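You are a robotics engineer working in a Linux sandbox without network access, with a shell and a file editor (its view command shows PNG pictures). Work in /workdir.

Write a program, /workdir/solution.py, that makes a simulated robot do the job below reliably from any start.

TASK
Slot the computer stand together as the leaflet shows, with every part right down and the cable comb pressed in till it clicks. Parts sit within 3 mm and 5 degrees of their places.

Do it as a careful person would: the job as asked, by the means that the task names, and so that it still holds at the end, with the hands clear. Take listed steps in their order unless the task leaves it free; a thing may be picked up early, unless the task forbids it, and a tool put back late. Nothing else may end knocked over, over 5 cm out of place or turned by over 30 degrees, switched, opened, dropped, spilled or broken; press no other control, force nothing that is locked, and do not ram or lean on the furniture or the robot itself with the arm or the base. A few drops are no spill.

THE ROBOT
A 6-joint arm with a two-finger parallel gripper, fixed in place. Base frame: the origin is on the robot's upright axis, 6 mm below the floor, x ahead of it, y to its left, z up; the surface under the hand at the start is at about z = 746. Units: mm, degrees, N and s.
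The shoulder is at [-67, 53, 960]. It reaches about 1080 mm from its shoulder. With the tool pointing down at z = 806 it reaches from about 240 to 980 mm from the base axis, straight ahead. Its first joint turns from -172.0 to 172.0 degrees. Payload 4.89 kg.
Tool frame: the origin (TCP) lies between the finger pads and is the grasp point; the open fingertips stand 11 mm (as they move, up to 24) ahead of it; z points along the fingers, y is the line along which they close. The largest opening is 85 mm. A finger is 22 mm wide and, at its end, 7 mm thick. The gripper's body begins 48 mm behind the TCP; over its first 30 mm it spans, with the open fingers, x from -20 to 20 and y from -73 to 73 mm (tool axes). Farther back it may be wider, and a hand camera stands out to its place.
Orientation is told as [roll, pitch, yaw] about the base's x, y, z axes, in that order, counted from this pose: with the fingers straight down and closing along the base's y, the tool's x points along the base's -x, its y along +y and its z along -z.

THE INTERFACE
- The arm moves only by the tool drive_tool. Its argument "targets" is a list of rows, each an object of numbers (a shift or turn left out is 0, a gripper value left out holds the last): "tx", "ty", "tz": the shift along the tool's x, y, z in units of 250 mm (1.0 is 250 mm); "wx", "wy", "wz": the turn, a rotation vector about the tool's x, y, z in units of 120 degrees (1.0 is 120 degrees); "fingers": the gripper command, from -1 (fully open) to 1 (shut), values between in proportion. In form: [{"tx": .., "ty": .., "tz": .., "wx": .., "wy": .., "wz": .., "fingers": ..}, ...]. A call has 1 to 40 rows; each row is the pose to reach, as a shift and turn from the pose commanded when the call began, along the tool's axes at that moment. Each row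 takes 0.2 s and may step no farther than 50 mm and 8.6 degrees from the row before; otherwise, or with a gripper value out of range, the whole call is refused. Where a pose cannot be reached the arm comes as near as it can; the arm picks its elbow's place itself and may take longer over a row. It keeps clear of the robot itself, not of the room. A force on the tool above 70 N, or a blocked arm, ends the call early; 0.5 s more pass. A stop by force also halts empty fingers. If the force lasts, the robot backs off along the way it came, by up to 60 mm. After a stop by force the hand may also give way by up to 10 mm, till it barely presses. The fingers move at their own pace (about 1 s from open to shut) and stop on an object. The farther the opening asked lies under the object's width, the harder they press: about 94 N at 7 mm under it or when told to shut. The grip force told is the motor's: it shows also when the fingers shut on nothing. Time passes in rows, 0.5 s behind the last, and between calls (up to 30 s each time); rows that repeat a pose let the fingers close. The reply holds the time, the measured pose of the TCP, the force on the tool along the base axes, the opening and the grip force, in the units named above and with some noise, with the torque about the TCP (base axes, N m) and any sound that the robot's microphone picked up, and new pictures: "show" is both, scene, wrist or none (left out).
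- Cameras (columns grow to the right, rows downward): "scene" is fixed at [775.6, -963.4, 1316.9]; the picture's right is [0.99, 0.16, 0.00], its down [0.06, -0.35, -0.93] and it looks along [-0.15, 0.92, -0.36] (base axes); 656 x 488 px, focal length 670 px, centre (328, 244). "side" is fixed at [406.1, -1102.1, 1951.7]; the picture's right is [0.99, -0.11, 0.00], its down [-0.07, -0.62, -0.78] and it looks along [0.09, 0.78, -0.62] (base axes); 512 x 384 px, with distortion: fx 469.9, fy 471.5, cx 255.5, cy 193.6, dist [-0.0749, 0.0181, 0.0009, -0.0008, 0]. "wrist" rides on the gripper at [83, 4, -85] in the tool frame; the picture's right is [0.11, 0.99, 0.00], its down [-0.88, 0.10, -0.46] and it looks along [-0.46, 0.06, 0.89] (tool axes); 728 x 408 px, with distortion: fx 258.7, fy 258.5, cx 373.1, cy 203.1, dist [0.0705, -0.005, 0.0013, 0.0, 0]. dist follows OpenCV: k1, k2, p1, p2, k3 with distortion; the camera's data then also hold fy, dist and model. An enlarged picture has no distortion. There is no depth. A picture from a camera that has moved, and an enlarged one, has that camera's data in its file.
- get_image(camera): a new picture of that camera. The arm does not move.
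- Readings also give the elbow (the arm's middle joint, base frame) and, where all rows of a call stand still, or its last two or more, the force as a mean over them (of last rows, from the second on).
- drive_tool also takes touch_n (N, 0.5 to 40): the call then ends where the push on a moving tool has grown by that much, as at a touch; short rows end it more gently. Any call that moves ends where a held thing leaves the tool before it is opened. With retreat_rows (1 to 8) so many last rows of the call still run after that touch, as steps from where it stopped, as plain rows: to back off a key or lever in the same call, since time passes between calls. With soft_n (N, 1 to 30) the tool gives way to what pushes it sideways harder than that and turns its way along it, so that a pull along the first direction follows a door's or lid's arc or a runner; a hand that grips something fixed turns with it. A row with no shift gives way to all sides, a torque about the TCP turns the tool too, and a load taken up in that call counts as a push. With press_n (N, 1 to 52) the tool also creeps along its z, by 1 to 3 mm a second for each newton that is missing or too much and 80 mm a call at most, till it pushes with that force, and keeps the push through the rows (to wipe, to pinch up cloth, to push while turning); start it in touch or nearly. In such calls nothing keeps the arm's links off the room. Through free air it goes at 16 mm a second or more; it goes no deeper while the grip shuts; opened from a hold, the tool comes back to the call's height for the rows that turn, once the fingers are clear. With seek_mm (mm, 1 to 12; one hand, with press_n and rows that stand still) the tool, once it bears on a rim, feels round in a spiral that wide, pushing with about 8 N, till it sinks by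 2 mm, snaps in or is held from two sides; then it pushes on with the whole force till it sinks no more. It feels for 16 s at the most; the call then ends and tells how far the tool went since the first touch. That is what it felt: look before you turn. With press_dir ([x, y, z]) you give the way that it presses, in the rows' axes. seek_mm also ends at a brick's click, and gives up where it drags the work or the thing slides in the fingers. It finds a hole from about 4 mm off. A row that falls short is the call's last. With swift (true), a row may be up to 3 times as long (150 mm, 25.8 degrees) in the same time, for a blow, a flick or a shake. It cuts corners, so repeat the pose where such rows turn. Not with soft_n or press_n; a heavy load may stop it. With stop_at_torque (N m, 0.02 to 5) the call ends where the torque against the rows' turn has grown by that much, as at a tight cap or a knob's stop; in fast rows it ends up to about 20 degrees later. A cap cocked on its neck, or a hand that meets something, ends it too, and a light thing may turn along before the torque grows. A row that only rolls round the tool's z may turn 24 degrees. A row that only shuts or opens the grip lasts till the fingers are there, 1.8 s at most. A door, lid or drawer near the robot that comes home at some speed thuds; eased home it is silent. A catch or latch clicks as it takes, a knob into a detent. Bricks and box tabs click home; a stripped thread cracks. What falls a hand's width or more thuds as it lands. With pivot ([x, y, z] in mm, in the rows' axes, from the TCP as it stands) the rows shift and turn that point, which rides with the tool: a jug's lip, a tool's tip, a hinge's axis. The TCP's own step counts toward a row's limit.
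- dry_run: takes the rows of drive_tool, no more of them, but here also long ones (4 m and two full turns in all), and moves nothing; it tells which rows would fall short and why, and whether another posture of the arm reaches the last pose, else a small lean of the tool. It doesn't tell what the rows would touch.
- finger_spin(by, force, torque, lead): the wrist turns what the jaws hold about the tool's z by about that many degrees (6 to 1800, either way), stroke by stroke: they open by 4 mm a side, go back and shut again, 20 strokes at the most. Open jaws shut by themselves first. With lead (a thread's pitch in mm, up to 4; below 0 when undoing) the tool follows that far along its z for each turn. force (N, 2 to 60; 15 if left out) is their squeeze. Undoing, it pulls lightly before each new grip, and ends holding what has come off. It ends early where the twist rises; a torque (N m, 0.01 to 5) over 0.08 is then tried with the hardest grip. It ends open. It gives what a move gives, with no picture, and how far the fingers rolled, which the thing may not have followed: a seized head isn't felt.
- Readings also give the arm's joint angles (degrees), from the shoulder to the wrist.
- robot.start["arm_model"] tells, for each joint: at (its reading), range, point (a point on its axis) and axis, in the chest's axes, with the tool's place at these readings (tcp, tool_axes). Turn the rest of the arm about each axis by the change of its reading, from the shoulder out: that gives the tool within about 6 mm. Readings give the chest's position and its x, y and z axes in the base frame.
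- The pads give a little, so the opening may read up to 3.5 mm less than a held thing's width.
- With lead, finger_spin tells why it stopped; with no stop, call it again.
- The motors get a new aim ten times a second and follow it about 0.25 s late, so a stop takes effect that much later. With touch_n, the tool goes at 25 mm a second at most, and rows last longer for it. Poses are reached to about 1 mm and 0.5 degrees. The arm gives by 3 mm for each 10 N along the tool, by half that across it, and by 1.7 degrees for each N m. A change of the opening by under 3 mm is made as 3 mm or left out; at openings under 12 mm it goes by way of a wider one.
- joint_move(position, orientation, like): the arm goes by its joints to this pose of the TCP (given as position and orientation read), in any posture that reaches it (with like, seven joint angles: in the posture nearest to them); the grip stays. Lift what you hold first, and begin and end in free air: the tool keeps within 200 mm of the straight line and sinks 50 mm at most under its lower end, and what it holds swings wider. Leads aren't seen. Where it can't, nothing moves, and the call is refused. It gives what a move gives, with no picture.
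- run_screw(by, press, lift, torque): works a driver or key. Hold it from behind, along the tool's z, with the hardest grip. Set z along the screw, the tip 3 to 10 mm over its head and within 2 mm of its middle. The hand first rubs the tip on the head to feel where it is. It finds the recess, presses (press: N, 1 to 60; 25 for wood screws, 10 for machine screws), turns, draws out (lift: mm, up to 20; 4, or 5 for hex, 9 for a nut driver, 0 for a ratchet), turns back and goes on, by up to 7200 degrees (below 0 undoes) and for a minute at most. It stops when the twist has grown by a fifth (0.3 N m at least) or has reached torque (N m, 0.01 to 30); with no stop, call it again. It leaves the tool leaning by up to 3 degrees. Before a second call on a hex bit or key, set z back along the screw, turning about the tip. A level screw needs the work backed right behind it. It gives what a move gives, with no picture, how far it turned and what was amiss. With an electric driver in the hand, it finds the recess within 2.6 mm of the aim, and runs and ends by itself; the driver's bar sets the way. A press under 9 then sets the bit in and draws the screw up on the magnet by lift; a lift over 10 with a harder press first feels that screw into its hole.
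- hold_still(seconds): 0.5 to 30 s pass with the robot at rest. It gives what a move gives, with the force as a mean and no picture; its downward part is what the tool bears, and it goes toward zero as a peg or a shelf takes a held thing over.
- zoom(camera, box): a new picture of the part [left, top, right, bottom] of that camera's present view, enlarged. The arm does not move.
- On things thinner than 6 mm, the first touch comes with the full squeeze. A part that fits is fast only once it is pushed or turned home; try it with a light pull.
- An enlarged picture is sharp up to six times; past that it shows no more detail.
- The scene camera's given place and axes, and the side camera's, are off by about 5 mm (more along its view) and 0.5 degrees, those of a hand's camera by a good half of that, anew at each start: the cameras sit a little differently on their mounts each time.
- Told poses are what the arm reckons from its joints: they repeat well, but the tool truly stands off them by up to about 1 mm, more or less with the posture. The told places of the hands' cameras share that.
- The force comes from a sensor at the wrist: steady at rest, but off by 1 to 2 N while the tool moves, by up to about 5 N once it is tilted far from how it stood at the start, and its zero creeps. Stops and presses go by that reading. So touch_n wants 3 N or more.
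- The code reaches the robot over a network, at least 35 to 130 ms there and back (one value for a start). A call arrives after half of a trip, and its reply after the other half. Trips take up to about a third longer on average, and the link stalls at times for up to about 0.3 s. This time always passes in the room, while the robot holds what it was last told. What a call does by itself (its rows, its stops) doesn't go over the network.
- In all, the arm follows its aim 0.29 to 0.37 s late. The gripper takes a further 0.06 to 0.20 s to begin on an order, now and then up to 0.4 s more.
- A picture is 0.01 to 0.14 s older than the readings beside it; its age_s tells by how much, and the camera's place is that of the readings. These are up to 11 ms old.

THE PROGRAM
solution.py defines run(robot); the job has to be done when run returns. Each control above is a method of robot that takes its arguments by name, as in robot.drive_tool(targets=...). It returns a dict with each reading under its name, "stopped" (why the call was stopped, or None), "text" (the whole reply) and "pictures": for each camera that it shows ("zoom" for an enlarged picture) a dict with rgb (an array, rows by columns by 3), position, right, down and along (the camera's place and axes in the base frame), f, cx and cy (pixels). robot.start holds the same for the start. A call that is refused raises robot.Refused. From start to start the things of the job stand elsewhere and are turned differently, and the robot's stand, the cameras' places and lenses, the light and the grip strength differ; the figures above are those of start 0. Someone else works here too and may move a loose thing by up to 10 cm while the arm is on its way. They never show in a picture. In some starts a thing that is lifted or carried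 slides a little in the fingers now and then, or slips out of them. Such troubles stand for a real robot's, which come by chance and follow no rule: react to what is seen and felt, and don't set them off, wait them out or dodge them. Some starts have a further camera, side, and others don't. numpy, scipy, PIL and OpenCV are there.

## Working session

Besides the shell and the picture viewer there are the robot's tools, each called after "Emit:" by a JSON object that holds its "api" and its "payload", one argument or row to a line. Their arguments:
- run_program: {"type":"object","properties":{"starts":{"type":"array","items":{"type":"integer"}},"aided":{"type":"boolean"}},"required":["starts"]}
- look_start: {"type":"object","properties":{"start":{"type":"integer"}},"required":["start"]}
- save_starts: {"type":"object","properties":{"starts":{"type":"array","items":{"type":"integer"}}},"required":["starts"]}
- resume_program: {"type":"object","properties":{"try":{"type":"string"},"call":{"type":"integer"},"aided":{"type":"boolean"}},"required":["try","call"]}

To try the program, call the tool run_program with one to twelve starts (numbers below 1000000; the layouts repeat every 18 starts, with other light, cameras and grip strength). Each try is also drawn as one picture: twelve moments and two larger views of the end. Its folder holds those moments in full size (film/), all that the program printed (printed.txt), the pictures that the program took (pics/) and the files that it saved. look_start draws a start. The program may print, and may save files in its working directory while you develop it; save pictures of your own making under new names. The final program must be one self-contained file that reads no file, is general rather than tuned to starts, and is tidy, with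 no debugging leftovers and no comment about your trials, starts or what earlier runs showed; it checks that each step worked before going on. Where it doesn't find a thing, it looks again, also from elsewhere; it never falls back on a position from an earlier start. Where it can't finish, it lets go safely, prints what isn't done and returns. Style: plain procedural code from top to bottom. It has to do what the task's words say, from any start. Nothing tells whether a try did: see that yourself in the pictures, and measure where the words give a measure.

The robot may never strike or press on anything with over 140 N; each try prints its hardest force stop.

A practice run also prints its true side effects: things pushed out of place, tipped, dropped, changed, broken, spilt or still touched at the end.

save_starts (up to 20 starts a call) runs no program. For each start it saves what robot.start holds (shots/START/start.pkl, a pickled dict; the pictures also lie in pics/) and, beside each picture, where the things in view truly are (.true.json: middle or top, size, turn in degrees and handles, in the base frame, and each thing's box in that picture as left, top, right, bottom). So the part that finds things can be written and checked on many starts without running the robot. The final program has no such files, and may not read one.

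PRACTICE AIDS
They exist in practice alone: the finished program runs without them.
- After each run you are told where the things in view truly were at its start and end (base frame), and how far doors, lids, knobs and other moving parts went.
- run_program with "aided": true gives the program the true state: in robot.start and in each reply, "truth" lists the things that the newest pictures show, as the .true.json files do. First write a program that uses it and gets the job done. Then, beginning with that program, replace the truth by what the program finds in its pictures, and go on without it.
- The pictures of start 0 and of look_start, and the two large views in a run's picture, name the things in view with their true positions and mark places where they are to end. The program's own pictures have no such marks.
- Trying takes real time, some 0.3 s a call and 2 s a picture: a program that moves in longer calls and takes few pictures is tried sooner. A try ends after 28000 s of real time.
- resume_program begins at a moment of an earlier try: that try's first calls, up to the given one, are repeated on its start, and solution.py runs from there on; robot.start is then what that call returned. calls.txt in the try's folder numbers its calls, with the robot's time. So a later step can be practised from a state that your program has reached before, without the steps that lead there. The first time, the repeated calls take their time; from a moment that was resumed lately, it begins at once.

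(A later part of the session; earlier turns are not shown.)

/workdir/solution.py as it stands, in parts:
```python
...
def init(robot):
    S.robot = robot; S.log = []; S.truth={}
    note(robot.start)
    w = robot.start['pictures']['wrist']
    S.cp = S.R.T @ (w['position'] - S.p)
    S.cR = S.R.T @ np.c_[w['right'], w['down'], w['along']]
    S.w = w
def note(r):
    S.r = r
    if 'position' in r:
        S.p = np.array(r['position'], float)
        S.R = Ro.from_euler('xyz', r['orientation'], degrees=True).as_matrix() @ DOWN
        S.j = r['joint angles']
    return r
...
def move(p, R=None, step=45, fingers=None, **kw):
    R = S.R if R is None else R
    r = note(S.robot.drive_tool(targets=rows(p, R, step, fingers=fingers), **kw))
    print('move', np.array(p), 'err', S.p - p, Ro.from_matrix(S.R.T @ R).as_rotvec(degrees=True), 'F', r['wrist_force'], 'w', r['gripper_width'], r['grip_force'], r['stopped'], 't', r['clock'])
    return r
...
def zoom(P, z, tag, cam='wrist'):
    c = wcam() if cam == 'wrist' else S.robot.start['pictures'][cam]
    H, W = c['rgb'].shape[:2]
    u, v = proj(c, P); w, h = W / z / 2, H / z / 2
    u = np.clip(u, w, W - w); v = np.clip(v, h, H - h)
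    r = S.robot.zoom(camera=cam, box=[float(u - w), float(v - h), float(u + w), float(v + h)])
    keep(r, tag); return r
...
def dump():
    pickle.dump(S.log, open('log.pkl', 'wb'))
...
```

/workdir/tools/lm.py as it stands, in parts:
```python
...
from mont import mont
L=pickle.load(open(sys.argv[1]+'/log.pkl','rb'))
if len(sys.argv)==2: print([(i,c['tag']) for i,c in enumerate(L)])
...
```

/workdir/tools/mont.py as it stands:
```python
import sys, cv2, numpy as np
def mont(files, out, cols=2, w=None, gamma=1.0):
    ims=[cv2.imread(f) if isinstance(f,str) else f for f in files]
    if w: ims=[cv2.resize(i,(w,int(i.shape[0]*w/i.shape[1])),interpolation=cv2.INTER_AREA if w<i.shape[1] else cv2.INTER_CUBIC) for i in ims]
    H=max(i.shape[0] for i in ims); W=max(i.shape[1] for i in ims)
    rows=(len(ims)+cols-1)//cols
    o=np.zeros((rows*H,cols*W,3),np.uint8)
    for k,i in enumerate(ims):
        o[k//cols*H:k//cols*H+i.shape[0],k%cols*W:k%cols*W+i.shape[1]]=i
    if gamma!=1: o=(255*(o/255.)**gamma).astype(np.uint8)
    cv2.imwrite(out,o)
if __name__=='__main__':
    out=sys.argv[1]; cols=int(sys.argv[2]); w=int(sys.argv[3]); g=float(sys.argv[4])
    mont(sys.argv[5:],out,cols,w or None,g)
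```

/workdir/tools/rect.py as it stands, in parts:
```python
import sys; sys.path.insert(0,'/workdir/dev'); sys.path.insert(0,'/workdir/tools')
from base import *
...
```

```bash
cd /workdir; mkdir -p src; cat > src/10_geom.py <<'E'
"""Slot the computer stand together: comb, cheeks, plain rail, slotted rails, front stops, rest pads.

Every thing is a set of convex blocks whose edges are matched to the pictures. Poses are 4 x 4
matrices in the base frame; units are mm, degrees and N.
"""
from itertools import product
from types import SimpleNamespace

import cv2
import numpy as np
from scipy.spatial import ConvexHull
from scipy.spatial.transform import Rotation

# What is known so far: the robot, the arm's pose, the cameras' errors, the kit's scale, the things.
W = SimpleNamespace()


# ---------------------------------------------------------------- poses

def pose(x=0.0, y=0.0, z=0.0, roll=0.0, pitch=0.0, yaw=0.0):
    T = np.eye(4)
    T[:3, :3] = Rotation.from_euler('xyz', [roll, pitch, yaw], degrees=True).as_matrix()
    T[:3, 3] = x, y, z
    return T


def from_step(step):
    """The pose for a shift and a rotation vector in degrees."""
    T = np.eye(4)
    T[:3, :3] = Rotation.from_rotvec(step[3:], degrees=True).as_matrix()
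    T[:3, 3] = step[:3]
    return T


def step_between(A, B):
    """The shift and rotation vector that lead from A to B, in the axes of A."""
    T = inv(A) @ B
    return np.r_[T[:3, 3], Rotation.from_matrix(T[:3, :3]).as_rotvec(degrees=True)]


def inv(T):
    return np.linalg.inv(T)


def apply(T, points):
    return np.asarray(points) @ T[:3, :3].T + T[:3, 3]


def norm(vectors):
    return np.linalg.norm(vectors, axis=-1)


def unit(vectors):
    return vectors / (norm(vectors)[..., None] + 1e-12)


def wrap(angle):
    return (angle + 180.0) % 360.0 - 180.0


def heading(vector):
    return np.degrees(np.arctan2(vector[1], vector[0]))


def raised(T, height):
    return pose(z=height) @ T


def lean_of(T):
    """The angle between a thing's z and the vertical."""
    return np.degrees(np.arccos(np.clip(T[2, 2], -1, 1)))


FINGERS_DOWN = pose(pitch=180)


# ---------------------------------------------------------------- shapes

def block(x, y, z, top=0.0, bottom=0.0, side=0.0):
    """The corners of a box with chamfers at its top, its bottom and its upright edges."""
    corners = []
    for height, inset in ((z[0], bottom), (z[0] + bottom, 0), (z[1] - top, 0), (z[1], top)):
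        for a, b in ((max(inset, side), inset), (inset, max(inset, side))):
            corners += product((x[0] + a, x[1] - a), (y[0] + b, y[1] - b), [height])
    return np.unique(np.array(corners, float), axis=0)


def plate(outline, half):
    """The corners of a plate with this outline in x and z."""
    return np.array([(x, y, z) for x, z in outline for y in (-half, half)], float)


def gap_to(solids, points):
    """How far each point is outside the solids at least (below 0 inside)."""
    return np.min([(points @ planes[:, :3].T + planes[:, 3]).max(-1) for planes in solids], axis=0)


def shape(blocks, colour, holes=(), unseen=(), shortest=4.0, rounded=False, scaled=True):
    """A model: its solids, points on its edges with their two faces, and points on its skin.

    Holes are (x, y, half length, half width) in the plane z = 0. Unseen blocks give no edges.
    Of a rounded model only the outline shows as an edge.
    """
    hulls = [ConvexHull(corners) for corners in [*blocks, *unseen]]
    solids = [np.unique(hull.equations.round(6), axis=0) for hull in hulls]
    lines, skin = [], []
    for index, hull in enumerate(hulls):
        for i, j in ((i, j) for i, near in enumerate(hull.neighbors) for j in near if i < j):
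            faces = hull.equations[[i, j], :3]
            a, b = hull.points[np.intersect1d(hull.simplices[i], hull.simplices[j])]
            skin += list(np.linspace(a, b, 2 + int(norm(b - a) / 8)))
            if faces[0] @ faces[1] < 0.99 and index < len(blocks) and norm(b - a) >= shortest:
                lines.append((a, b, faces[0], faces[1], 0))
    for x, y, dx, dy in holes:
        rim = np.array([(x - dx, y - dy, 0), (x + dx, y - dy, 0), (x + dx, y + dy, 0), (x - dx, y + dy, 0)])
        lines += [(rim[k - 1], rim[k], (0, 0, 1), (0, 0, 1), 1) for k in range(4)]
    rows = []
    for a, b, face1, face2, hole in lines:
        count = int(2 * np.sqrt(norm(b - a)))
        rows += [np.r_[a + (b - a) * (k + 1) / (count + 1), unit(b - a), face1, face2, hole]
                 for k in range(count)]
    rows = np.array(rows).reshape(-1, 13)
    # Where two blocks join there is no edge: one of its faces lies against the other block.
    for own, other in ((6, 9), (9, 6)):
        face, beside = rows[:, own:own + 3], rows[:, other:other + 3]
        inward = -unit(beside - face * np.sum(face * beside, axis=1, keepdims=True))
        rows = rows[gap_to(solids, rows[:, :3] + 0.1 * face + 0.3 * inward) > 0]
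    skin = np.unique(np.round(skin, 1), axis=0)
    return SimpleNamespace(
        solids=solids, hulls=hulls, skin=skin, colour=colour, rounded=rounded, scaled=scaled,
        middle=(skin.min(0) + skin.max(0)) / 2, radius=norm(np.ptp(skin, axis=0)) / 2,
        points=rows[:, :3], along=rows[:, 3:6], face1=rows[:, 6:9], face2=rows[:, 9:12], hole=rows[:, 12] > 0)


# The kit at scale 1. Each part's x is its length, and it is gripped across its y. The plane z = 0 is
# the top of the foot, the rack and a rail, the shoulder of a cheek, stop or pad, and the comb's sole.
FOOT_HEIGHT, RACK_HEIGHT, BOARD_HEIGHT = 17.0, 16.0, 8.0
CHEEK_X, SOCKET_Y, SOCKET_DEPTH, PEG_X = 95.0, -35.0, 10.0, 55.0
NOTCH_X, NOTCH_FLOOR, SLOPE = 68.0, 63.2, 0.342


def cheek_shape():
    blocks = [block((x - 10.4, x + 10.4), (-4.5, 4.5), (0, NOTCH_FLOOR + SLOPE * x))
              for x in (-NOTCH_X, 0, NOTCH_X)]
    for left, right in ((-92, -78.4), (-57.6, -10.4), (10.4, 57.6), (78.4, 92)):
        outline = []
        for x, inward in ((left, 1), (right, -1)):
            cut = 0.0 if abs(x) == 92 else 1.8
            rim = x + inward * cut
            outline += [(x, 0), (x, 75 + SLOPE * x - 1.3 * cut), (rim, 75 + SLOPE * rim)]
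        blocks.append(plate(outline, 4.5))
    tabs = [block(x, (-4.5, 4.5), (-11, 0), bottom=2) for x in ((-72, -48), (28, 72))]
    return shape(blocks, 'wood', unseen=tabs)


def rail_shape():
    feet = [block(x, (-10, 10), (-24, -16), bottom=2) for x in ((-130, -100), (-90, 90), (100, 130))]
    blocks = [block((-130, 130), (-10, 10), (-16, 0))] + feet
    return shape(blocks, 'wood', holes=[(x, 0, 8.4, 5.4) for x in (-PEG_X, PEG_X)], shortest=8)


def pegged_shape(half, height, colour):
    body = block((-half, half), (-10, 10), (0, height), 1.2, 1.2, 1.2)
    return shape([body, block((-8, 8), (-5, 5), (-10, 0), bottom=1.6)], colour, rounded=True)


def comb_shape():
    teeth = [block((x - 3.65, x + 3.65), (-9, 9), (12, 20), top=1) for x in (-12.35, 0, 12.35)]
    return shape([block((-16, 16), (-9, 9), (0, 12), bottom=1.6)] + teeth, 'teal', rounded=True)


def foot_shape():
    slots = [(x, y, 4.9, half) for x in (-CHEEK_X, CHEEK_X) for y, half in ((-60, 12.4), (50, 22.4))]
    slab = block((-125, 125), (-100, 100), (-FOOT_HEIGHT, 0), side=5)
    return shape([slab], 'wood', holes=slots + [(0, SOCKET_Y, 16.4, 9.4)], shortest=20)


def leaflet_shape():
    sheet = plate([(0, 3), (2, 0), (138, 263), (135, 265)], 210)
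    prop = plate([(20, 0), (193, 0), (193, 3), (120, 200)], 170)
    return shape([sheet], 'white', unseen=[prop], scaled=False)


SHAPES = {
    'foot': foot_shape(), 'cheek': cheek_shape(), 'rail': rail_shape(), 'comb': comb_shape(),
    'stop': pegged_shape(12, 30, 'orange'), 'pad': pegged_shape(16, 12, 'black'),
    'rack': shape([block((-115, 115), (-120, 120), (-RACK_HEIGHT, 0), side=3)], 'wood', shortest=20),
    'leaflet': leaflet_shape(),
}


def fingertip(opening):
    """How far the fingertips stand ahead of the TCP; they swing on 57 mm links."""
    return np.sqrt(57.0 ** 2 - (opening / 2 - 6) ** 2) - 33.1


def hand_at(T, opening):
    """The gripper with its camera, as a thing."""
    kind = f'hand {opening:.0f}'
    if kind not in SHAPES:
        y, tip = round(opening) / 2, fingertip(opening)
        pad = block((-11, 11), (y, y + 7), (tip - 37, tip))
        back = np.r_[block((-8, 8), (y + 6, y + 12), (tip - 7, tip - 6)),
                     block((-8, 8), (y + 6, y + 14), (tip - 38, tip - 14))]
        links = np.r_[block((-15, 15), (y, y + 29), (tip - 46, tip - 37)),
                      block((-20, 20), (6, 58 + y / 3), (-80, -62 + y / 4))]
        body = np.r_[block((-20, 20), (-20, 20), (-49, -48)), block((-39, 39), (-42, 42), (-150, -80))]
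        rest = [back, back * [1, -1, 1], links, links * [1, -1, 1], body,
                block((-64, -38), (-20, 20), (-145, -85)), block((-48, 48), (-48, 48), (-290, -150), side=25)]
        SHAPES[kind] = shape([pad, pad * [1, -1, 1]], None, unseen=rest, scaled=False)
        camera = shape([block((-22, 32), (-22, 22), (-40, 12))], None).skin + W.mount[:3, 3]
        SHAPES[kind].skin = np.r_[SHAPES[kind].skin, camera]
    return thing_at(kind, T)


def thing_at(kind, T):
    return SimpleNamespace(kind=kind, shape=SHAPES[kind], T=T, match=0.0, holes=0.0, fitted=False)


def scale_of(thing):
    return W.scale if thing.shape.scaled else 1.0


def to_room(thing, points):
    return apply(thing.T, np.asarray(points) * scale_of(thing))


def to_model(thing, points):
    return apply(inv(thing.T), points) / scale_of(thing)


def middle_of(thing):
    return to_room(thing, thing.shape.middle)


def others(*things):
    return [other for other in W.things if all(other is not thing for thing in things)]


E
cat > src/20_see.py <<'E'
# ---------------------------------------------------------------- pictures

def told_pose(picture):
    T = np.eye(4)
    axes = np.c_[picture['right'], picture['down'], picture['along']]
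    T[:3, :3], T[:3, 3] = Rotation.from_matrix(axes).as_matrix(), picture['position']
    return T


def lens_of(picture):
    """The camera matrix, for pixels counted from the middle of the first one."""
    return np.array([[picture['f'], 0, picture['cx'] - 0.5],
                     [0, picture.get('fy', picture['f']), picture['cy'] - 0.5], [0, 0, 1]])


def make_view(picture, camera):
    """A picture without distortion, with its camera, its grain and the hand as it stood."""
    K, rgb = lens_of(picture), np.asarray(picture['rgb'], np.float32)
    if picture.get('dist') is not None:
        maps = cv2.initUndistortRectifyMap(K, np.array(picture['dist'], float), None, K,
                                           rgb.shape[1::-1], cv2.CV_32F)
        rgb = cv2.remap(rgb, *maps, cv2.INTER_CUBIC, borderMode=cv2.BORDER_REPLICATE)
    rgb = cv2.GaussianBlur(rgb.clip(0, 255), (0, 0), 0.8)
    grain = max(0.4, float(np.median(norm(rgb[:, 2:] - rgb[:, :-2]))) / 2)
    return SimpleNamespace(rgb=rgb, K=K, told=told_pose(picture), camera=camera, grain=grain,
                           hand=hand_at(W.tool, W.opening), maps={})


def eye_of(view):
    return view.told @ W.camera_error[view.camera]


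def project(view, points):
    """Pixels of these points, their places in the camera's axes, and whether the picture has them."""
    local = apply(inv(eye_of(view)), points)
    pixels = local[..., :2] / np.maximum(local[..., 2:], 1) * view.K.diagonal()[:2] + view.K[:2, 2]
    limit = np.array(view.rgb.shape[1::-1]) - 4
    return pixels, local, (local[..., 2] > 20) & np.all((pixels > 3) & (pixels < limit), axis=-1)


def hidden(points, eye, things, swell):
    """Whether one of these things, swollen by so much, lies between the eye and each point."""
    covered = np.zeros(len(points), bool)
    for thing in things:
        starts, end = to_model(thing, points), to_model(thing, eye)
        for planes in thing.shape.solids:
            at_start = starts @ planes[:, :3].T + planes[:, 3] - swell
            change = planes[:, :3] @ end + planes[:, 3] - swell - at_start
            crossing = -at_start / np.where(change == 0, 1e-9, change)
            enters = np.where(change < 0, crossing, 0).max(1).clip(0)
            covered |= enters < np.where(change >= 0, crossing, 1).min(1).clip(None, 1)
    return covered


def edges_in_sight(thing, eye, blockers):
    """Which of a thing's edge points show from this eye."""
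    model = thing.shape
    toward = unit(to_model(thing, eye) - model.points)
    front1, front2 = np.sum(toward * model.face1, 1) > 0, np.sum(toward * model.face2, 1) > 0
    shown = np.flatnonzero(front1 ^ front2 if model.rounded else front1 | front2)
    shown = shown[~hidden(to_room(thing, model.points[shown]), eye, [thing], -0.05)]
    points = to_room(thing, model.points[shown])
    return shown[~hidden(points + 2.5 * unit(eye - points), eye, blockers, 0.7)]


def wide_view():
    return make_view(W.robot.get_image(camera='wrist')['pictures']['wrist'], 'wrist')


def zoomed_views(points, times, count, camera='wrist'):
    """Up to count enlarged pictures that together show as many of these points as they can."""
    lens = W.robot.start['pictures'][camera]
    eye = (W.tool @ W.mount if camera == 'wrist' else told_pose(lens)) @ W.camera_error[camera]
    local = apply(inv(eye), points)
    local = local[local[:, 2] > 0.6 * norm(local[:, :2])]
    if not len(local):
        return []
    distortion = np.zeros(5) if lens.get('dist') is None else np.array(lens['dist'], float)
    pixels = cv2.projectPoints(local, np.zeros(3), np.zeros(3), lens_of(lens), distortion)[0][:, 0]
    size = np.array(np.shape(lens['rgb'])[1::-1], float)
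    pixels, half, views = pixels[np.all((pixels > 0) & (pixels < size), axis=1)], size / times / 2, []
    enough = 0.04 * len(pixels)
    centres = np.array(list(product(*np.linspace(half, size - half, 41).T)))
    while len(views) < count and len(pixels) > enough:
        reach = (np.abs(pixels - centres[:, None]) / half).max(-1)
        best = np.argmax(np.sum((reach < 0.95) * (2 - reach ** 4), axis=1))
        if np.sum(reach[best] < 0.95) <= enough:
            break
        box = np.r_[centres[best] - half, centres[best] + half].clip(0, np.tile(size, 2))
        reply = W.robot.zoom(camera=camera, box=box.tolist())
        views.append(make_view(reply['pictures']['zoom'], camera))
        pixels = pixels[reach[best] >= 0.95]
    return views


# ---------------------------------------------------------------- fitting a model to pictures

def edge_offsets(thing, view, shown, reach):
    """Look across each shown edge, within about reach mm, for where the picture has it.

    Gives the offsets in mm (NaN where there is no edge), the size of a pixel there, the points,
    and the direction in which each offset is measured.
    """
    points = to_room(thing, thing.shape.points[shown])
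    along = thing.shape.along[shown] @ thing.T[:3, :3].T
    across = unit(np.cross(along, points - eye_of(view)[:3, 3]))
    pixels = project(view, points)[0]
    tangent = unit(project(view, points + along)[0] - pixels)
    normal = tangent[:, ::-1] * [-1, 1]
    mm = 1 / np.sum((project(view, points + across)[0] - pixels) * normal, axis=1)
    width = np.maximum(reach / np.abs(mm), 2.0)
    steps = np.arange(-int(width.max()) - 3, int(width.max()) + 4)
    line = pixels[:, None] + steps[:, None] * normal[:, None]
    profile = np.mean([cv2.remap(view.rgb, (line + k * tangent[:, None]).astype(np.float32), None,
                                 cv2.INTER_LINEAR, borderMode=cv2.BORDER_REPLICATE)
                       for k in (-2.4, -1.2, 0, 1.2, 2.4)], axis=0)
    slope = norm(profile[:, 2:] - profile[:, :-2]) / 2
    left, mid, right, steps = slope[:, :-2], slope[:, 1:-1], slope[:, 2:], steps[2:-2]
    peak = (mid >= left) & (mid > right) & (mid > 1.8 * view.grain + 0.004 * norm(profile[:, 2:-2]))
    merit = peak * (np.abs(steps) <= width[:, None]) * np.sqrt(mid) * np.exp(-(steps / width[:, None]) ** 2)
    best = np.arange(len(points)), merit.argmax(1)
    fraction = (left[best] - right[best]) / (2 * (left[best] - 2 * mid[best] + right[best]) - 1e-6)
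    return np.where(merit[best] > 0, (steps[best[1]] + fraction) * mm, np.nan), np.abs(mm), points, across


def fit(thing, views, freedom, reach=4.0, camera_freedom=(0, 0), scale_freedom=0.0, blockers=None):
    """Move a thing's model onto its edges in the views, and note how well it matches (0 to 1).

    Freedom says by how much it may be off along and about its own axes; the camera's place and
    turn and the kit's scale are fitted too where they are given freedom.
    """
    blockers = others(thing) if blockers is None else blockers
    spread = np.r_[freedom, np.repeat(camera_freedom, 3), scale_freedom] + 1e-6
    total, sighted = np.zeros(13), None
    thing.match = thing.holes = 0.0
    for window in np.geomspace(reach, 0.7, 7):
        if sighted is None or np.abs(step_between(sighted, thing.T)).max() > 1.5:
            sighted = thing.T
            in_sight = [edges_in_sight(thing, eye_of(view)[:3, 3], blockers + [view.hand]) for view in views]
        rows = []
        for view, shown in zip(views, in_sight):
            shown = shown[project(view, to_room(thing, thing.shape.points[shown]))[2]]
            if len(shown):
                offset, mm, points, across = edge_offsets(thing, view, shown, window)
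                effects = [sign * np.c_[across @ T[:3, :3],
                                        np.radians(np.cross(points - T[:3, 3], across)) @ T[:3, :3]]
                           for sign, T in ((1, thing.T), (-1, eye_of(view)))]
                growth = np.sum((points - thing.T[:3, 3]) * across, axis=1)
                rows.append(np.c_[effects[0], effects[1], growth, offset, mm, thing.shape.hole[shown]])
        if sum(map(len, rows)) < 12:
            return 0.0
        rows = np.concatenate(rows)
        found = ~np.isnan(rows[:, 13])
        effect, offset, mm, hole = rows[:, :13], np.nan_to_num(rows[:, 13]), rows[:, 14], rows[:, 15] > 0
        change = np.zeros(13)
        for tolerance in (0.6, 0.4, 0.25, 0.25):
            miss = (offset - effect @ change) / np.maximum(tolerance * window, 0.5 * mm)
            weight = found / (1 + miss ** 2) ** 2 / (0.3 ** 2 + mm ** 2)
            change = np.linalg.solve(effect.T * weight @ effect + np.diag(spread ** -2),
                                     effect.T @ (weight * offset) - total / spread ** 2)
        total += change
        thing.T = thing.T @ from_step(change[:6])
        W.camera_error[views[0].camera] = W.camera_error[views[0].camera] @ from_step(change[6:12])
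        W.scale *= 1 + change[12]
    agrees = found * np.exp(-((offset - effect @ change) / (0.45 + 0.5 * mm)) ** 2)
    thing.match = agrees[~hole].sum() / (np.sum(~hole) + 3)
    thing.holes = agrees[hole].sum() / (np.sum(hole) + 3)
    return thing.match


def level_freedom(thing, shift=10.0, rise=10.0, turn=10.0, tip=0.0):
    """Freedom in a thing's own axes for sliding, rising, turning about the vertical and tipping."""
    upright = thing.T[2, :3] ** 2
    upright = np.where(upright < 0.02, 0, np.where(upright > 0.98, 1, upright))
    return np.r_[shift + (rise - shift) * upright, tip + (turn - tip) * upright]


def close_views(thing, count):
    """Enlarged pictures of a thing from where the hand is, as large as count of them allow."""
    eye = W.tool @ W.mount
    shown = edges_in_sight(thing, eye[:3, 3], others(thing) + [hand_at(W.tool, W.opening)])
    distance = norm(middle_of(thing) - eye[:3, 3])
    times = np.clip(0.8 * count ** 0.75 * distance / (thing.shape.radius + 12), 1.7, 5)
    return zoomed_views(to_room(thing, thing.shape.points[shown]), times, count)


E
cat > src/40_move.py <<'E'
# ---------------------------------------------------------------- moving

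def take_readings(reply):
    W.tool = pose(*reply['position'], *reply['orientation']) @ FINGERS_DOWN
    W.opening = reply['gripper_width']
    W.force = np.array(reply.get('mean force', reply['wrist_force']), float)
    return reply


def base_turn(place):
    """The first joint's angle with the upright tool over this place."""
    out = place[:2] - W.axis
    return heading(out) - np.degrees(np.arcsin(np.clip(W.side_step / norm(out), -1, 1)))


def yaw_of(T):
    """The tool's turn about the vertical, apart from its lean."""
    R = (T @ FINGERS_DOWN)[:3, :3]
    return heading((R[0, 0] + R[1, 1], R[1, 0] - R[0, 1]))


def wrist_turn(T):
    """The last joint's angle at this pose of the tool."""
    wrist = T[:3, 3] - W.wrist_length * T[:3, 2]
    sideways = pose(yaw=base_turn(wrist))[:3, 1]
    return heading((sideways @ T[:3, 1], sideways @ T[:3, 0]))


def in_reach(T):
    wrist = T[:3, 3] - W.wrist_length * T[:3, 2]
    out = norm(wrist[:2] - W.axis)
    return 260 < out and np.hypot(out - 100, wrist[2] - 960) < 805 and abs(wrist_turn(T)) < 173


def way_between(A, B, stride):
    """Poses along the straight way from A to B, turning the way round that the wrist allows."""
    turn = wrap(yaw_of(B) - yaw_of(A))
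    wanted = wrap(base_turn(B[:3, 3]) - base_turn(A[:3, 3])) - wrist_turn(B) + wrist_turn(A)
    turn += 360 * round((wanted - turn) / 360)
    lean = step_between(A, pose(yaw=-turn) @ B) * [0, 0, 0, 1, 1, 1]
    count = int(max(norm(B[:3, 3] - A[:3, 3]) / stride, (abs(turn) + norm(lean)) / 8)) + 1
    way = []
    for part in np.arange(1, count + 1) / count:
        T = pose(yaw=part * turn) @ A @ from_step(part * lean)
        T[:3, 3] = A[:3, 3] + part * (B[:3, 3] - A[:3, 3])
        way.append(T)
    return way


def drive(way, opening=None, **options):
    """Send poses as rows, and keep track of the pose commanded, from which rows are counted."""
    for first in range(0, len(way), 20):
        chunk = way[first:first + 20]
        steps = [step_between(W.aim, T) / np.repeat([250, 120], 3) for T in chunk]
        rows = [dict(zip(('tx', 'ty', 'tz', 'wx', 'wy', 'wz'), step.tolist())) for step in steps]
        if opening is not None:
            rows[0]['fingers'] = float(np.clip(1 - opening / 42.5, -1, 1))
        reply = take_readings(W.robot.drive_tool(targets=rows, **options))
        play = np.repeat([0.55, 0.28], 3)
        off = step_between(W.tool, chunk[-1])
        if reply['stopped'] or 'press_n' in options:
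            off[np.abs(off) > 1.5 * play] = 0
        if reply['stopped'] or 'press_n' in options or norm(W.force) < 4:
            off = off.clip(-play, play)
        W.aim = W.tool @ from_step(off)
        if reply['stopped']:
            break
    return reply


def move(*stations, stride=45.0, opening=None, **options):
    """Go through the stations in straight lines."""
    way = [T for A, B in zip((W.aim,) + stations, stations) for T in way_between(A, B, stride)]
    return drive(way, opening, **options)


def set_fingers(opening):
    return drive([W.aim], opening)


def clearance(points, obstacles):
    """The least gap between these points and the obstacles or the table."""
    least = points[:, 2].min() - W.table
    for thing in obstacles:
        local = to_model(thing, points)
        local = local[norm(local - thing.shape.middle) < thing.shape.radius + 40]
        if len(local):
            least = min(least, gap_to(thing.shape.solids, local).min() * scale_of(thing))
    return least


def travel(goal, opening=None):
    """Go up, across and down to the goal, high enough for the hand and its load to clear all things."""
    load = hand_at(np.eye(4), max(W.opening, opening or 0)).shape.skin[::3]
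    if W.held:
        load = np.r_[load, apply(W.grip, W.held.shape.skin[::2] * W.scale)]
    lowest = W.table + 75 - min((load @ T[2, :3]).min() for T in (W.aim, goal))
    if norm(goal[:2, 3] - W.aim[:2, 3]) < 10 and norm(step_between(W.aim, goal)[3:]) < 10:
        stations = [goal]
    else:
        for height in max(lowest, min(W.aim[2, 3], goal[2, 3])) + np.arange(0, 300, 20):
            ends = [raised(T, max(0, height - T[2, 3])) for T in (W.aim, goal)]
            swept = np.concatenate([apply(T, load) for T in way_between(*ends, 15.0)])
            if clearance(swept, others(W.held)) > 18:
                break
        stations = [ends[0], ends[0], ends[1], ends[1], goal]
    reply = move(*stations, opening=opening)
    if W.held:
        W.held.T = W.tool @ W.grip
    return not reply['stopped'] and norm(W.tool[:3, 3] - goal[:3, 3]) < 5


def viewpoint(target, distance, yaw, slant=15.0, roll=0.0, pitch=0.0):
    """The tool's pose that has the target at this distance from the camera, slant degrees off its z."""
    T = pose(*target, roll, pitch, yaw) @ FINGERS_DOWN
    back = distance * np.array([np.sin(np.radians(slant)), 0, -np.cos(np.radians(slant))])
    return T @ pose(*(back - W.mount[:3, 3]))


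def begin(robot):
    start, arm = robot.start, robot.start['arm_model']
    W.robot, W.things, W.held, W.grip, W.scale, W.table = robot, [], None, None, 1.0, 742.0
    W.camera_error = {camera: np.eye(4) for camera in start['pictures']}
    take_readings(start)
    W.aim = W.tool
    W.mount = inv(W.tool) @ told_pose(start['pictures']['wrist'])
    W.axis = np.array(arm['point'][0][:2])
    W.wrist_length = norm(np.subtract(arm['tcp'], arm['point'][5]) @ np.transpose(arm['axis'][6:]))
    W.side_step = np.subtract(arm['point'][6], arm['point'][0]) @ arm['axis'][1]


E
cat > dev/hooks.py <<'E'


# ======== development hooks (not part of the final program)
import pickle, time, traceback
LOG = []
NAMES = {'stand foot':'foot','side cheek':'cheek','slotted rail':'rail','plain rail':'rail','front stop':'stop','rest pad':'pad','cable comb':'comb','cheek rack':'rack','computer stand leaflet':'leaflet'}
def dbg(*a):
    with np.printoptions(precision=2, suppress=True, linewidth=200):
        print(*[round(float(x),2) if isinstance(x,(float,np.floating)) else x for x in a], file=open('dbg.txt','a'))
class Spy:
    def __init__(s, robot):
        s._r = robot; s.start = robot.start; s.Refused = robot.Refused; s.truth = robot.start.get('truth'); s.n = 0; s.npic=0; s.busy=0
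    def __getattr__(s, name):
        def call(**kw):
            t=time.time(); r = getattr(s._r, name)(**kw); s.n += 1; s.busy+=time.time()-t
            if r.get('truth') is not None: s.truth = r['truth']
            for k, c in r.get('pictures', {}).items():
                LOG.append(dict(pic=dict(c, rgb=cv2.imencode('.png', c['rgb'])[1]), camera=kw.get('camera'), tool=W.tool, opening=W.opening, truth=r.get('truth'), tag=getattr(W,'tag',''), n=s.n,
                    state=dict(scale=W.scale, table=W.table, err=dict(W.camera_error), things=[(t.kind,t.T.copy(),t.fitted) for t in W.things], grip=W.grip)))
            if 'position' in r:
                known=('clock','position','orientation','wrist_','mean force','gripper_width','grip_force','joint','elbow','chest')
                extra=[l[:170] for l in r['text'].split('\n') if not l.startswith(known)]
                opts={k:v for k,v in kw.items() if k!='targets'}
                print(s.n, r['clock'], name, len(kw.get('targets',[])), opts, r['position'], r['orientation'], 'F', r['wrist_force'], r['wrist_torque'], 'w', r['gripper_width'], r['grip_force'], 'j7', r['joint angles'][6], extra, file=open('moves.txt','a'))
            return r
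        return call
def true_things(truth):
    out=[]
    for t in truth:
        if t['name'] in NAMES:
            k=NAMES[t['name']]; th=thing_at(k,None); th.name=t['name']; th.tilt=t['tilt']
            th.T=pose(*t['centre'],yaw=t['yaw']+(90 if k in('cheek','leaflet') else 0))@pose(*(-th.shape.middle*scale_of(th)))
            out.append(th)
    return out
_run = run
def run(robot):
    t0=time.time(); spy=Spy(robot)
    try: _run(spy)
    except Exception: dbg(traceback.format_exc()); raise
    finally:
        pickle.dump(dict(start=robot.start, log=LOG), open('log.pkl','wb'))
        dbg('real', time.time()-t0, 'robot', spy.busy, 'pics', len(LOG), 'calls', spy.n)
E
cat > dev/survey.py <<'E'
def run(robot):
    begin(robot)
    eye=told_pose(robot.start['pictures']['scene'])
    spot=eye[:3,3]+eye[:3,2]*(W.table-eye[2,3])/eye[2,2]
    az=heading(spot); seen={}
    W.tag='high'
    for a in az+np.array([25,0,-25,-50]):
        travel(pose(yaw=a)@pose(640,0,1130)@FINGERS_DOWN); wide_view()
        for t in robot.truth: seen[(t['name'],round(t['centre'][0]/30),round(t['centre'][1]/30))]=t
    f=[t for t in seen.values() if t['name']=='stand foot'][0]
    W.scale=f['size'][0]/250; W.table=f['foot_top_z'][0]
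    W.things=true_things(seen.values())
    foot=[t for t in W.things if t.kind=='foot'][0]; P=foot.T[:3,3]; az=heading(P)
    W.tag='cal'
    for d,yaw,roll,pitch in ((300,0,0,0),(240,-80,0,0),(240,70,0,0),(240,0,20,12),(240,0,-20,-12),(170,0,0,0)):
        travel(viewpoint(P,d,az+yaw,18,roll,pitch)); close_views(foot,2)
    W.tag='mid'
    for r,ys in ((-90,(-400,-200,0,200,400)),(90,(400,250,0,-250,-400))):
        for y in ys:
            T=pose(*P[:2],W.table+270,yaw=az)@pose(r,y)@FINGERS_DOWN
            while not in_reach(T) or clearance(to_room(hand_at(T,85),hand_at(T,85).shape.skin),W.things)<30: T[:2,3]*=0.98
            travel(T); wide_view()
    for t in W.things:
        if t.kind in('comb','stop','pad','cheek','rail'):
            W.tag=t.kind
            yaw=heading(t.T[:3,0]); M=middle_of(t)
            if abs(wrap(yaw-az))>90: yaw+=180
            big=t.kind in('cheek','rail')
            for T in (viewpoint(M,230 if big else 200,yaw,5)@pose(y=50),viewpoint(M,230 if big else 200,yaw,24)):
                while not in_reach(T) or clearance(to_room(hand_at(T,85),hand_at(T,85).shape.skin),W.things)<20: T[:2,3]*=0.99; T[2,3]+=10
                travel(T,45); close_views(t,2 if big else 1)
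E
cat src/10_geom.py src/20_see.py src/40_move.py dev/survey.py dev/hooks.py > solution.py; python3 -c "
import time; t=time.time()
import solution as s; print(time.time()-t,{k:(len(v.points),len(v.skin)) for k,v in s.SHAPES.items()})
import pickle,types
s.begin(types.SimpleNamespace(start=pickle.load(open('shots/0/start.pkl','rb')))); print(s.W.wrist_length,s.W.side_step,s.wrist_turn(s.W.tool),s.base_turn(s.W.tool[:3,3])); t=time.time(); print(len(s.hand_at(s.W.tool,85).shape.skin),time.time()-t)"
```

```text
0.4018113613128662 {'foot': (402, 678), 'cheek': (408, 864), 'rail': (456, 708), 'comb': (314, 184), 'stop': (288, 173), 'pad': (264, 157), 'rack': (236, 720), 'leaflet': (296, 1227)}
242.01462000000004 134.08173 67.1672870078179 67.2046978220215
1545 0.013441801071166992
```

Emit:
{"api": "run_program", "payload": {
  "starts": [0,14],
  "aided": true
}}

```text
start 0: the program ran to its end; ended at 121 s after 98 calls; force stops 0; side effects: none; picture: runs/009_start0/film.png
truly, at the start (base frame, mm): stand foot middle [674.0, 251.0, 755.0], turned -63.0 degrees; side cheek middle [429.0, 586.0, 813.0], turned -52.0 degrees; side cheek middle [461.0, 545.0, 813.0], turned -52.0 degrees; slotted rail middle [827.0, 33.0, 767.0], turned -140.0 degrees; plain rail middle [800.0, 88.0, 767.0], turned 39.0 degrees; slotted rail middle [881.0, -13.0, 767.0], turned -125.0 degrees; front stop middle [688.0, 537.0, 767.0], turned -115.0 degrees; front stop middle [533.0, 453.0, 773.0], turned -55.0 degrees; rest pad middle [371.0, 397.0, 757.0], turned -7.0 degrees; rest pad middle [494.0, 503.0, 764.0], turned 128.0 degrees; cable comb middle [705.0, 360.0, 774.0], turned 121.0 degrees; door lever middle [-120.0, 620.0, 1026.0], turned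 to -0.0 degrees (shut 0.0, open 40.0)
truly, at the end (base frame, mm): stand foot middle [674.0, 251.0, 755.0], turned -63.0 degrees; side cheek middle [429.0, 586.0, 813.0], turned -52.0 degrees; side cheek middle [461.0, 545.0, 813.0], turned -52.0 degrees; slotted rail middle [827.0, 33.0, 767.0], turned -140.0 degrees; plain rail middle [800.0, 88.0, 767.0], turned 39.0 degrees; slotted rail middle [881.0, -13.0, 767.0], turned -125.0 degrees; front stop middle [688.0, 537.0, 767.0], turned -115.0 degrees; front stop middle [533.0, 453.0, 773.0], turned -55.0 degrees; rest pad middle [371.0, 397.0, 757.0], turned -7.0 degrees; rest pad middle [494.0, 503.0, 764.0], turned 128.0 degrees; cable comb middle [705.0, 360.0, 774.0], turned 121.0 degrees; computer stand leaflet middle [919.0, 397.0, 878.0], turned -52.0 degrees; cheek rack middle [484.0, 515.0, 754.0], turned -52.0 degrees; rail board middle [844.0, 30.0, 750.0], turned -44.0 degrees
truly, parts that move: door lever turns from 0 (shut) to 40 (open) degrees: -0 at the start, -0 to -0 on the way, -0 at the end

start 14: the program ran to its end; ended at 124 s after 98 calls; force stops 0; side effects: none; picture: runs/009_start14/film.png
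truly, at the start (base frame, mm): stand foot middle [470.0, 475.0, 750.0], turned -36.0 degrees; side cheek middle [100.0, 623.0, 809.0], turned -36.0 degrees; side cheek middle [143.0, 591.0, 809.0], turned -36.0 degrees; slotted rail middle [692.0, 229.0, 762.0], turned -134.0 degrees; plain rail middle [755.0, 180.0, 762.0], turned -122.0 degrees; slotted rail middle [654.0, 262.0, 762.0], turned -128.0 degrees; front stop middle [237.0, 384.0, 763.0], turned 164.0 degrees; front stop middle [239.0, 522.0, 769.0], turned 144.0 degrees; rest pad middle [273.0, 683.0, 753.0], turned -145.0 degrees; rest pad middle [187.0, 560.0, 759.0], turned 144.0 degrees; cable comb middle [541.0, 586.0, 751.0], turned 143.0 degrees; cheek rack middle [174.0, 569.0, 750.0], turned -36.0 degrees
truly, at the end (base frame, mm): stand foot middle [470.0, 475.0, 750.0], turned -36.0 degrees; side cheek middle [100.0, 623.0, 809.0], turned -36.0 degrees; side cheek middle [143.0, 591.0, 809.0], turned -36.0 degrees; slotted rail middle [692.0, 229.0, 762.0], turned -134.0 degrees; plain rail middle [755.0, 180.0, 762.0], turned -122.0 degrees; slotted rail middle [654.0, 262.0, 762.0], turned -128.0 degrees; front stop middle [237.0, 384.0, 763.0], turned 164.0 degrees; front stop middle [239.0, 522.0, 769.0], turned 144.0 degrees; rest pad middle [273.0, 683.0, 753.0], turned -145.0 degrees; rest pad middle [187.0, 560.0, 759.0], turned 144.0 degrees; cable comb middle [541.0, 586.0, 751.0], turned 143.0 degrees; computer stand leaflet middle [659.0, 670.0, 874.0], turned -41.0 degrees; cheek rack middle [174.0, 569.0, 750.0], turned -36.0 degrees; rail board middle [692.0, 229.0, 745.0], turned -38.0 degrees
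```

```bash
cd /workdir; ls runs; cat runs/009*/dbg.txt runs/010*/dbg.txt
```

```text
002_start0
004_start14
005_start18
006_start18
007_start18
008_start19
009_start0
009_start14
real 73.8 robot 71.81 pics 56 calls 98
real 74.88 robot 72.77 pics 56 calls 98cat: 'runs/010*/dbg.txt': No such file or directory
```

```bash
cd /workdir
cat > tools/off.py <<'E'
import sys,glob,pickle,types,time
sys.path.insert(0,'/workdir/tools')
from mont import mont
exec(''.join(open(f).read() for f in sorted(glob.glob('/workdir/src/*.py')))+'\ndef run(r): pass\n'+open('/workdir/dev/hooks.py').read())
np.set_printoptions(precision=2,suppress=True,linewidth=200)
def dbg(*a): print(*[round(float(x),2) if isinstance(x,(float,np.floating)) else x for x in a])
def load(run):
    D=pickle.load(open(run+'/log.pkl','rb'))
    begin(types.SimpleNamespace(start=D['start']))
    for k in [k for k in SHAPES if k.startswith('hand')]: del SHAPES[k]
    return D['log']
def V(e):
    W.tool,W.opening=e['tool'],e['opening']
    return make_view(dict(e['pic'],rgb=cv2.imdecode(e['pic']['rgb'],1)),e['camera'])
def restore(e):
    s=e['state']; W.scale,W.table,W.camera_error,W.grip=s['scale'],s['table'],dict(s['err']),s['grip']; W.things=[thing_at(k,T) for k,T,f in s['things']]
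def alltruth(L):
    seen={}
    for e in L:
        for t in e['truth'] or []:
            if not any(u['name']==t['name'] and norm(np.subtract(u['centre'],t['centre']))<10 for u in seen.values()): seen[len(seen)]=t
    f=[t for t in seen.values() if t['name']=='stand foot'][0]
    W.scale=f['size'][0]/250; W.table=f['foot_top_z'][0]
    return true_things(seen.values())
def draw(view,things,g=0.7,hand=False,offs=None):
    im=(255*(view.rgb[...,::-1]/max(np.percentile(view.rgb,99),60)).clip(0,1)**g).astype(np.uint8).copy()
    for t in things:
        sh=edges_in_sight(t,eye_of(view)[:3,3],[o for o in things if o is not t]+[view.hand])
        px,_,ok=project(view,to_room(t,t.shape.points[sh]))
        for p in px[ok]: cv2.circle(im,tuple((p*16).astype(int)),14,(0,0,255),-1,cv2.LINE_AA,4)
    if hand:
        px,_,ok=project(view,to_room(view.hand,view.hand.shape.skin))
        for p in px[ok]: cv2.circle(im,tuple((p*16).astype(int)),14,(0,255,0),-1,cv2.LINE_AA,4)
    return im
E
cat > tools/t_cal.py <<'E'
exec(open('/workdir/tools/off.py').read())
for run in sys.argv[1:]:
    L=load(run); W.things=alltruth(L); s0=W.scale
    foot=[t for t in W.things if t.kind=='foot'][0]; T0=foot.T
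    vs=[V(e) for e in L if e['tag']=='cal']
    t=time.time()
    for r in (6,2): m=fit(foot,vs,[10,10,10,0,0,5],r,(4,.5),.05)
    print(run,len(vs),round(m,2),round(foot.holes,2),step_between(T0,foot.T),step_between(np.eye(4),W.camera_error['wrist']),round(W.scale*250,2),s0*250,round(time.time()-t,1),round(vs[0].grain,2))
    T1=foot.T
    for k in range(0,len(vs),2):
        foot.T=T1; m=fit(foot,vs[k:k+2],[10,10,10,0,0,5],2); print('   ',round(m,2),step_between(T1,foot.T)[[0,1,2,5]],end='')
    foot.T=T1; print()
    ims=[draw(V(L[2]),W.things,hand=True),draw(vs[-1],W.things)]
    for th in W.things:
        vs=[V(e) for e in L if e['tag']==th.kind and norm(e['tool'][:2,3]-middle_of(th)[:2])<90] if th.kind not in('rack','leaflet') else [V(e) for e in L if e['tag'] in('mid','high')]
        if not vs: continue
        T0=th.T; m=fit(th,vs,[10,10,10,0,0,5] if th.kind!='leaflet' else [20]*6,3 if th.kind!='leaflet' else 15); print('  ',th.kind,len(vs),round(m,2),round(th.holes,2),step_between(T0,th.T),round((th.T[2,3]-foot.T[2,3])/W.scale+17,2))
        if th.kind not in [x for x in locals().get('done',[])] and th.kind in('comb','pad','rail','cheek'): done=locals().get('done',[])+[th.kind]; ims.append(draw(vs[0],W.things))
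    if run==sys.argv[1]: mont(ims,'v/a.png',2)
E
python3 tools/t_cal.py runs/009_start0 runs/009_start14
```

```text
runs/009_start0 12 0.9 0.91 [ 0.35 -0.13 -0.92 -0.    0.   -0.12] [-0.42  0.75  1.7  -0.05 -0.19  0.04] 262.73 263.0 0.2 1.24
    0.91 [ 0.   -0.01 -0.06 -0.01]    0.78 [-0.06 -0.12  0.22  0.01]    0.87 [-0.04 -0.37 -0.22 -0.11]    0.93 [ 0.04  0.26  0.15 -0.04]    0.93 [ 0.06 -0.19 -0.06 -0.01]    0.94 [-0.07 -0.03 -0.08 -0.03]
   cheek 8 0.8 0.0 [ 0.27 -0.54 -0.82 -0.    0.   -0.2 ] 15.98
   cheek 6 0.79 0.0 [ 0.09 -1.16 -0.69 -0.    0.   -0.17] 16.1
   rail 10 0.89 0.87 [ 0.8   0.68 -1.02  0.    0.   -0.44] 31.82
   rail 10 0.89 0.0 [-0.06 -0.19 -1.53  0.   -0.   -0.01] 31.35
   rail 6 0.9 0.91 [ 1.85 -0.22 -0.54 -0.   -0.   -0.65] 32.28
   stop 2 0.94 0.0 [ 0.6   0.85 -1.28  0.    0.   -0.08] 9.56
   stop 2 0.81 0.0 [ 0.53  0.4  -0.34 -0.    0.    0.12] 16.16
   pad 2 0.84 0.0 [ 0.35  0.37  0.22  0.   -0.   -0.03] 10.48
   pad 3 0.89 0.0 [-0.74 -0.28 -1.21 -0.    0.   -0.2 ] 15.77
   comb 2 0.91 0.0 [-1.95  0.05 -0.95 -0.   -0.   -0.62] 16.53
   rack 14 0.69 0.0 [ 0.8   1.02 -1.05  0.    0.   -0.27] 15.42
   leaflet 14 0.81 0.0 [-0.83 -2.49  1.13 -0.15  2.73 -0.13] 1.4
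runs/009_start14 12 0.89 0.93 [ 1.42 -0.03  0.11  0.   -0.   -0.04] [ 0.21 -0.86 -3.57  0.06 -0.22 -0.27] 267.98 268.0 0.2 0.74
    0.86 [-0.06  0.06 -0.05  0.01]    0.69 [-0.04 -0.22  0.29 -0.  ]    0.85 [ 0.05  0.04 -0.19 -0.03]    0.89 [ 0.01 -0.14 -0.16  0.04]    0.92 [-0.05  0.13  0.18  0.01]    0.94 [-0.08  0.09 -0.1   0.03]
   cheek 8 0.8 0.0 [ 0.93 -1.    0.3   0.    0.   -0.1 ] 15.96
   cheek 6 0.82 0.0 [ 1.45 -1.06  0.33  0.   -0.   -0.15] 16.0
   rail 10 0.93 0.91 [ 0.34  1.56 -0.32  0.    0.    0.28] 31.3
   rail 6 0.93 0.0 [ 0.35  1.61 -0.63  0.    0.   -0.36] 31.01
   rail 10 0.91 0.93 [ 0.24  1.3  -0.15 -0.   -0.    0.32] 31.45
   stop 2 0.95 0.0 [-0.62  0.41 -0.85  0.    0.   -0.31] 9.73
   stop 2 0.95 0.0 [-0.72 -0.31 -0.54  0.    0.   -0.28] 15.62
   pad 2 0.88 0.0 [-0.65  0.57  0.08  0.    0.    0.5 ] 10.27
   pad 2 0.91 0.0 [-0.69 -0.29  0.21  0.    0.    0.07] 15.99
   comb 2 0.71 0.0 [-1.78 -0.72 -0.54 -0.   -0.   -0.86] -1.18
   rack 14 0.85 0.0 [ 0.43  0.67 -0.86  0.    0.   -0.11] 15.6
   leaflet 14 0.82 0.0 [ 1.47 -0.99 -0.48  0.02  1.89  0.05] 0.02
```

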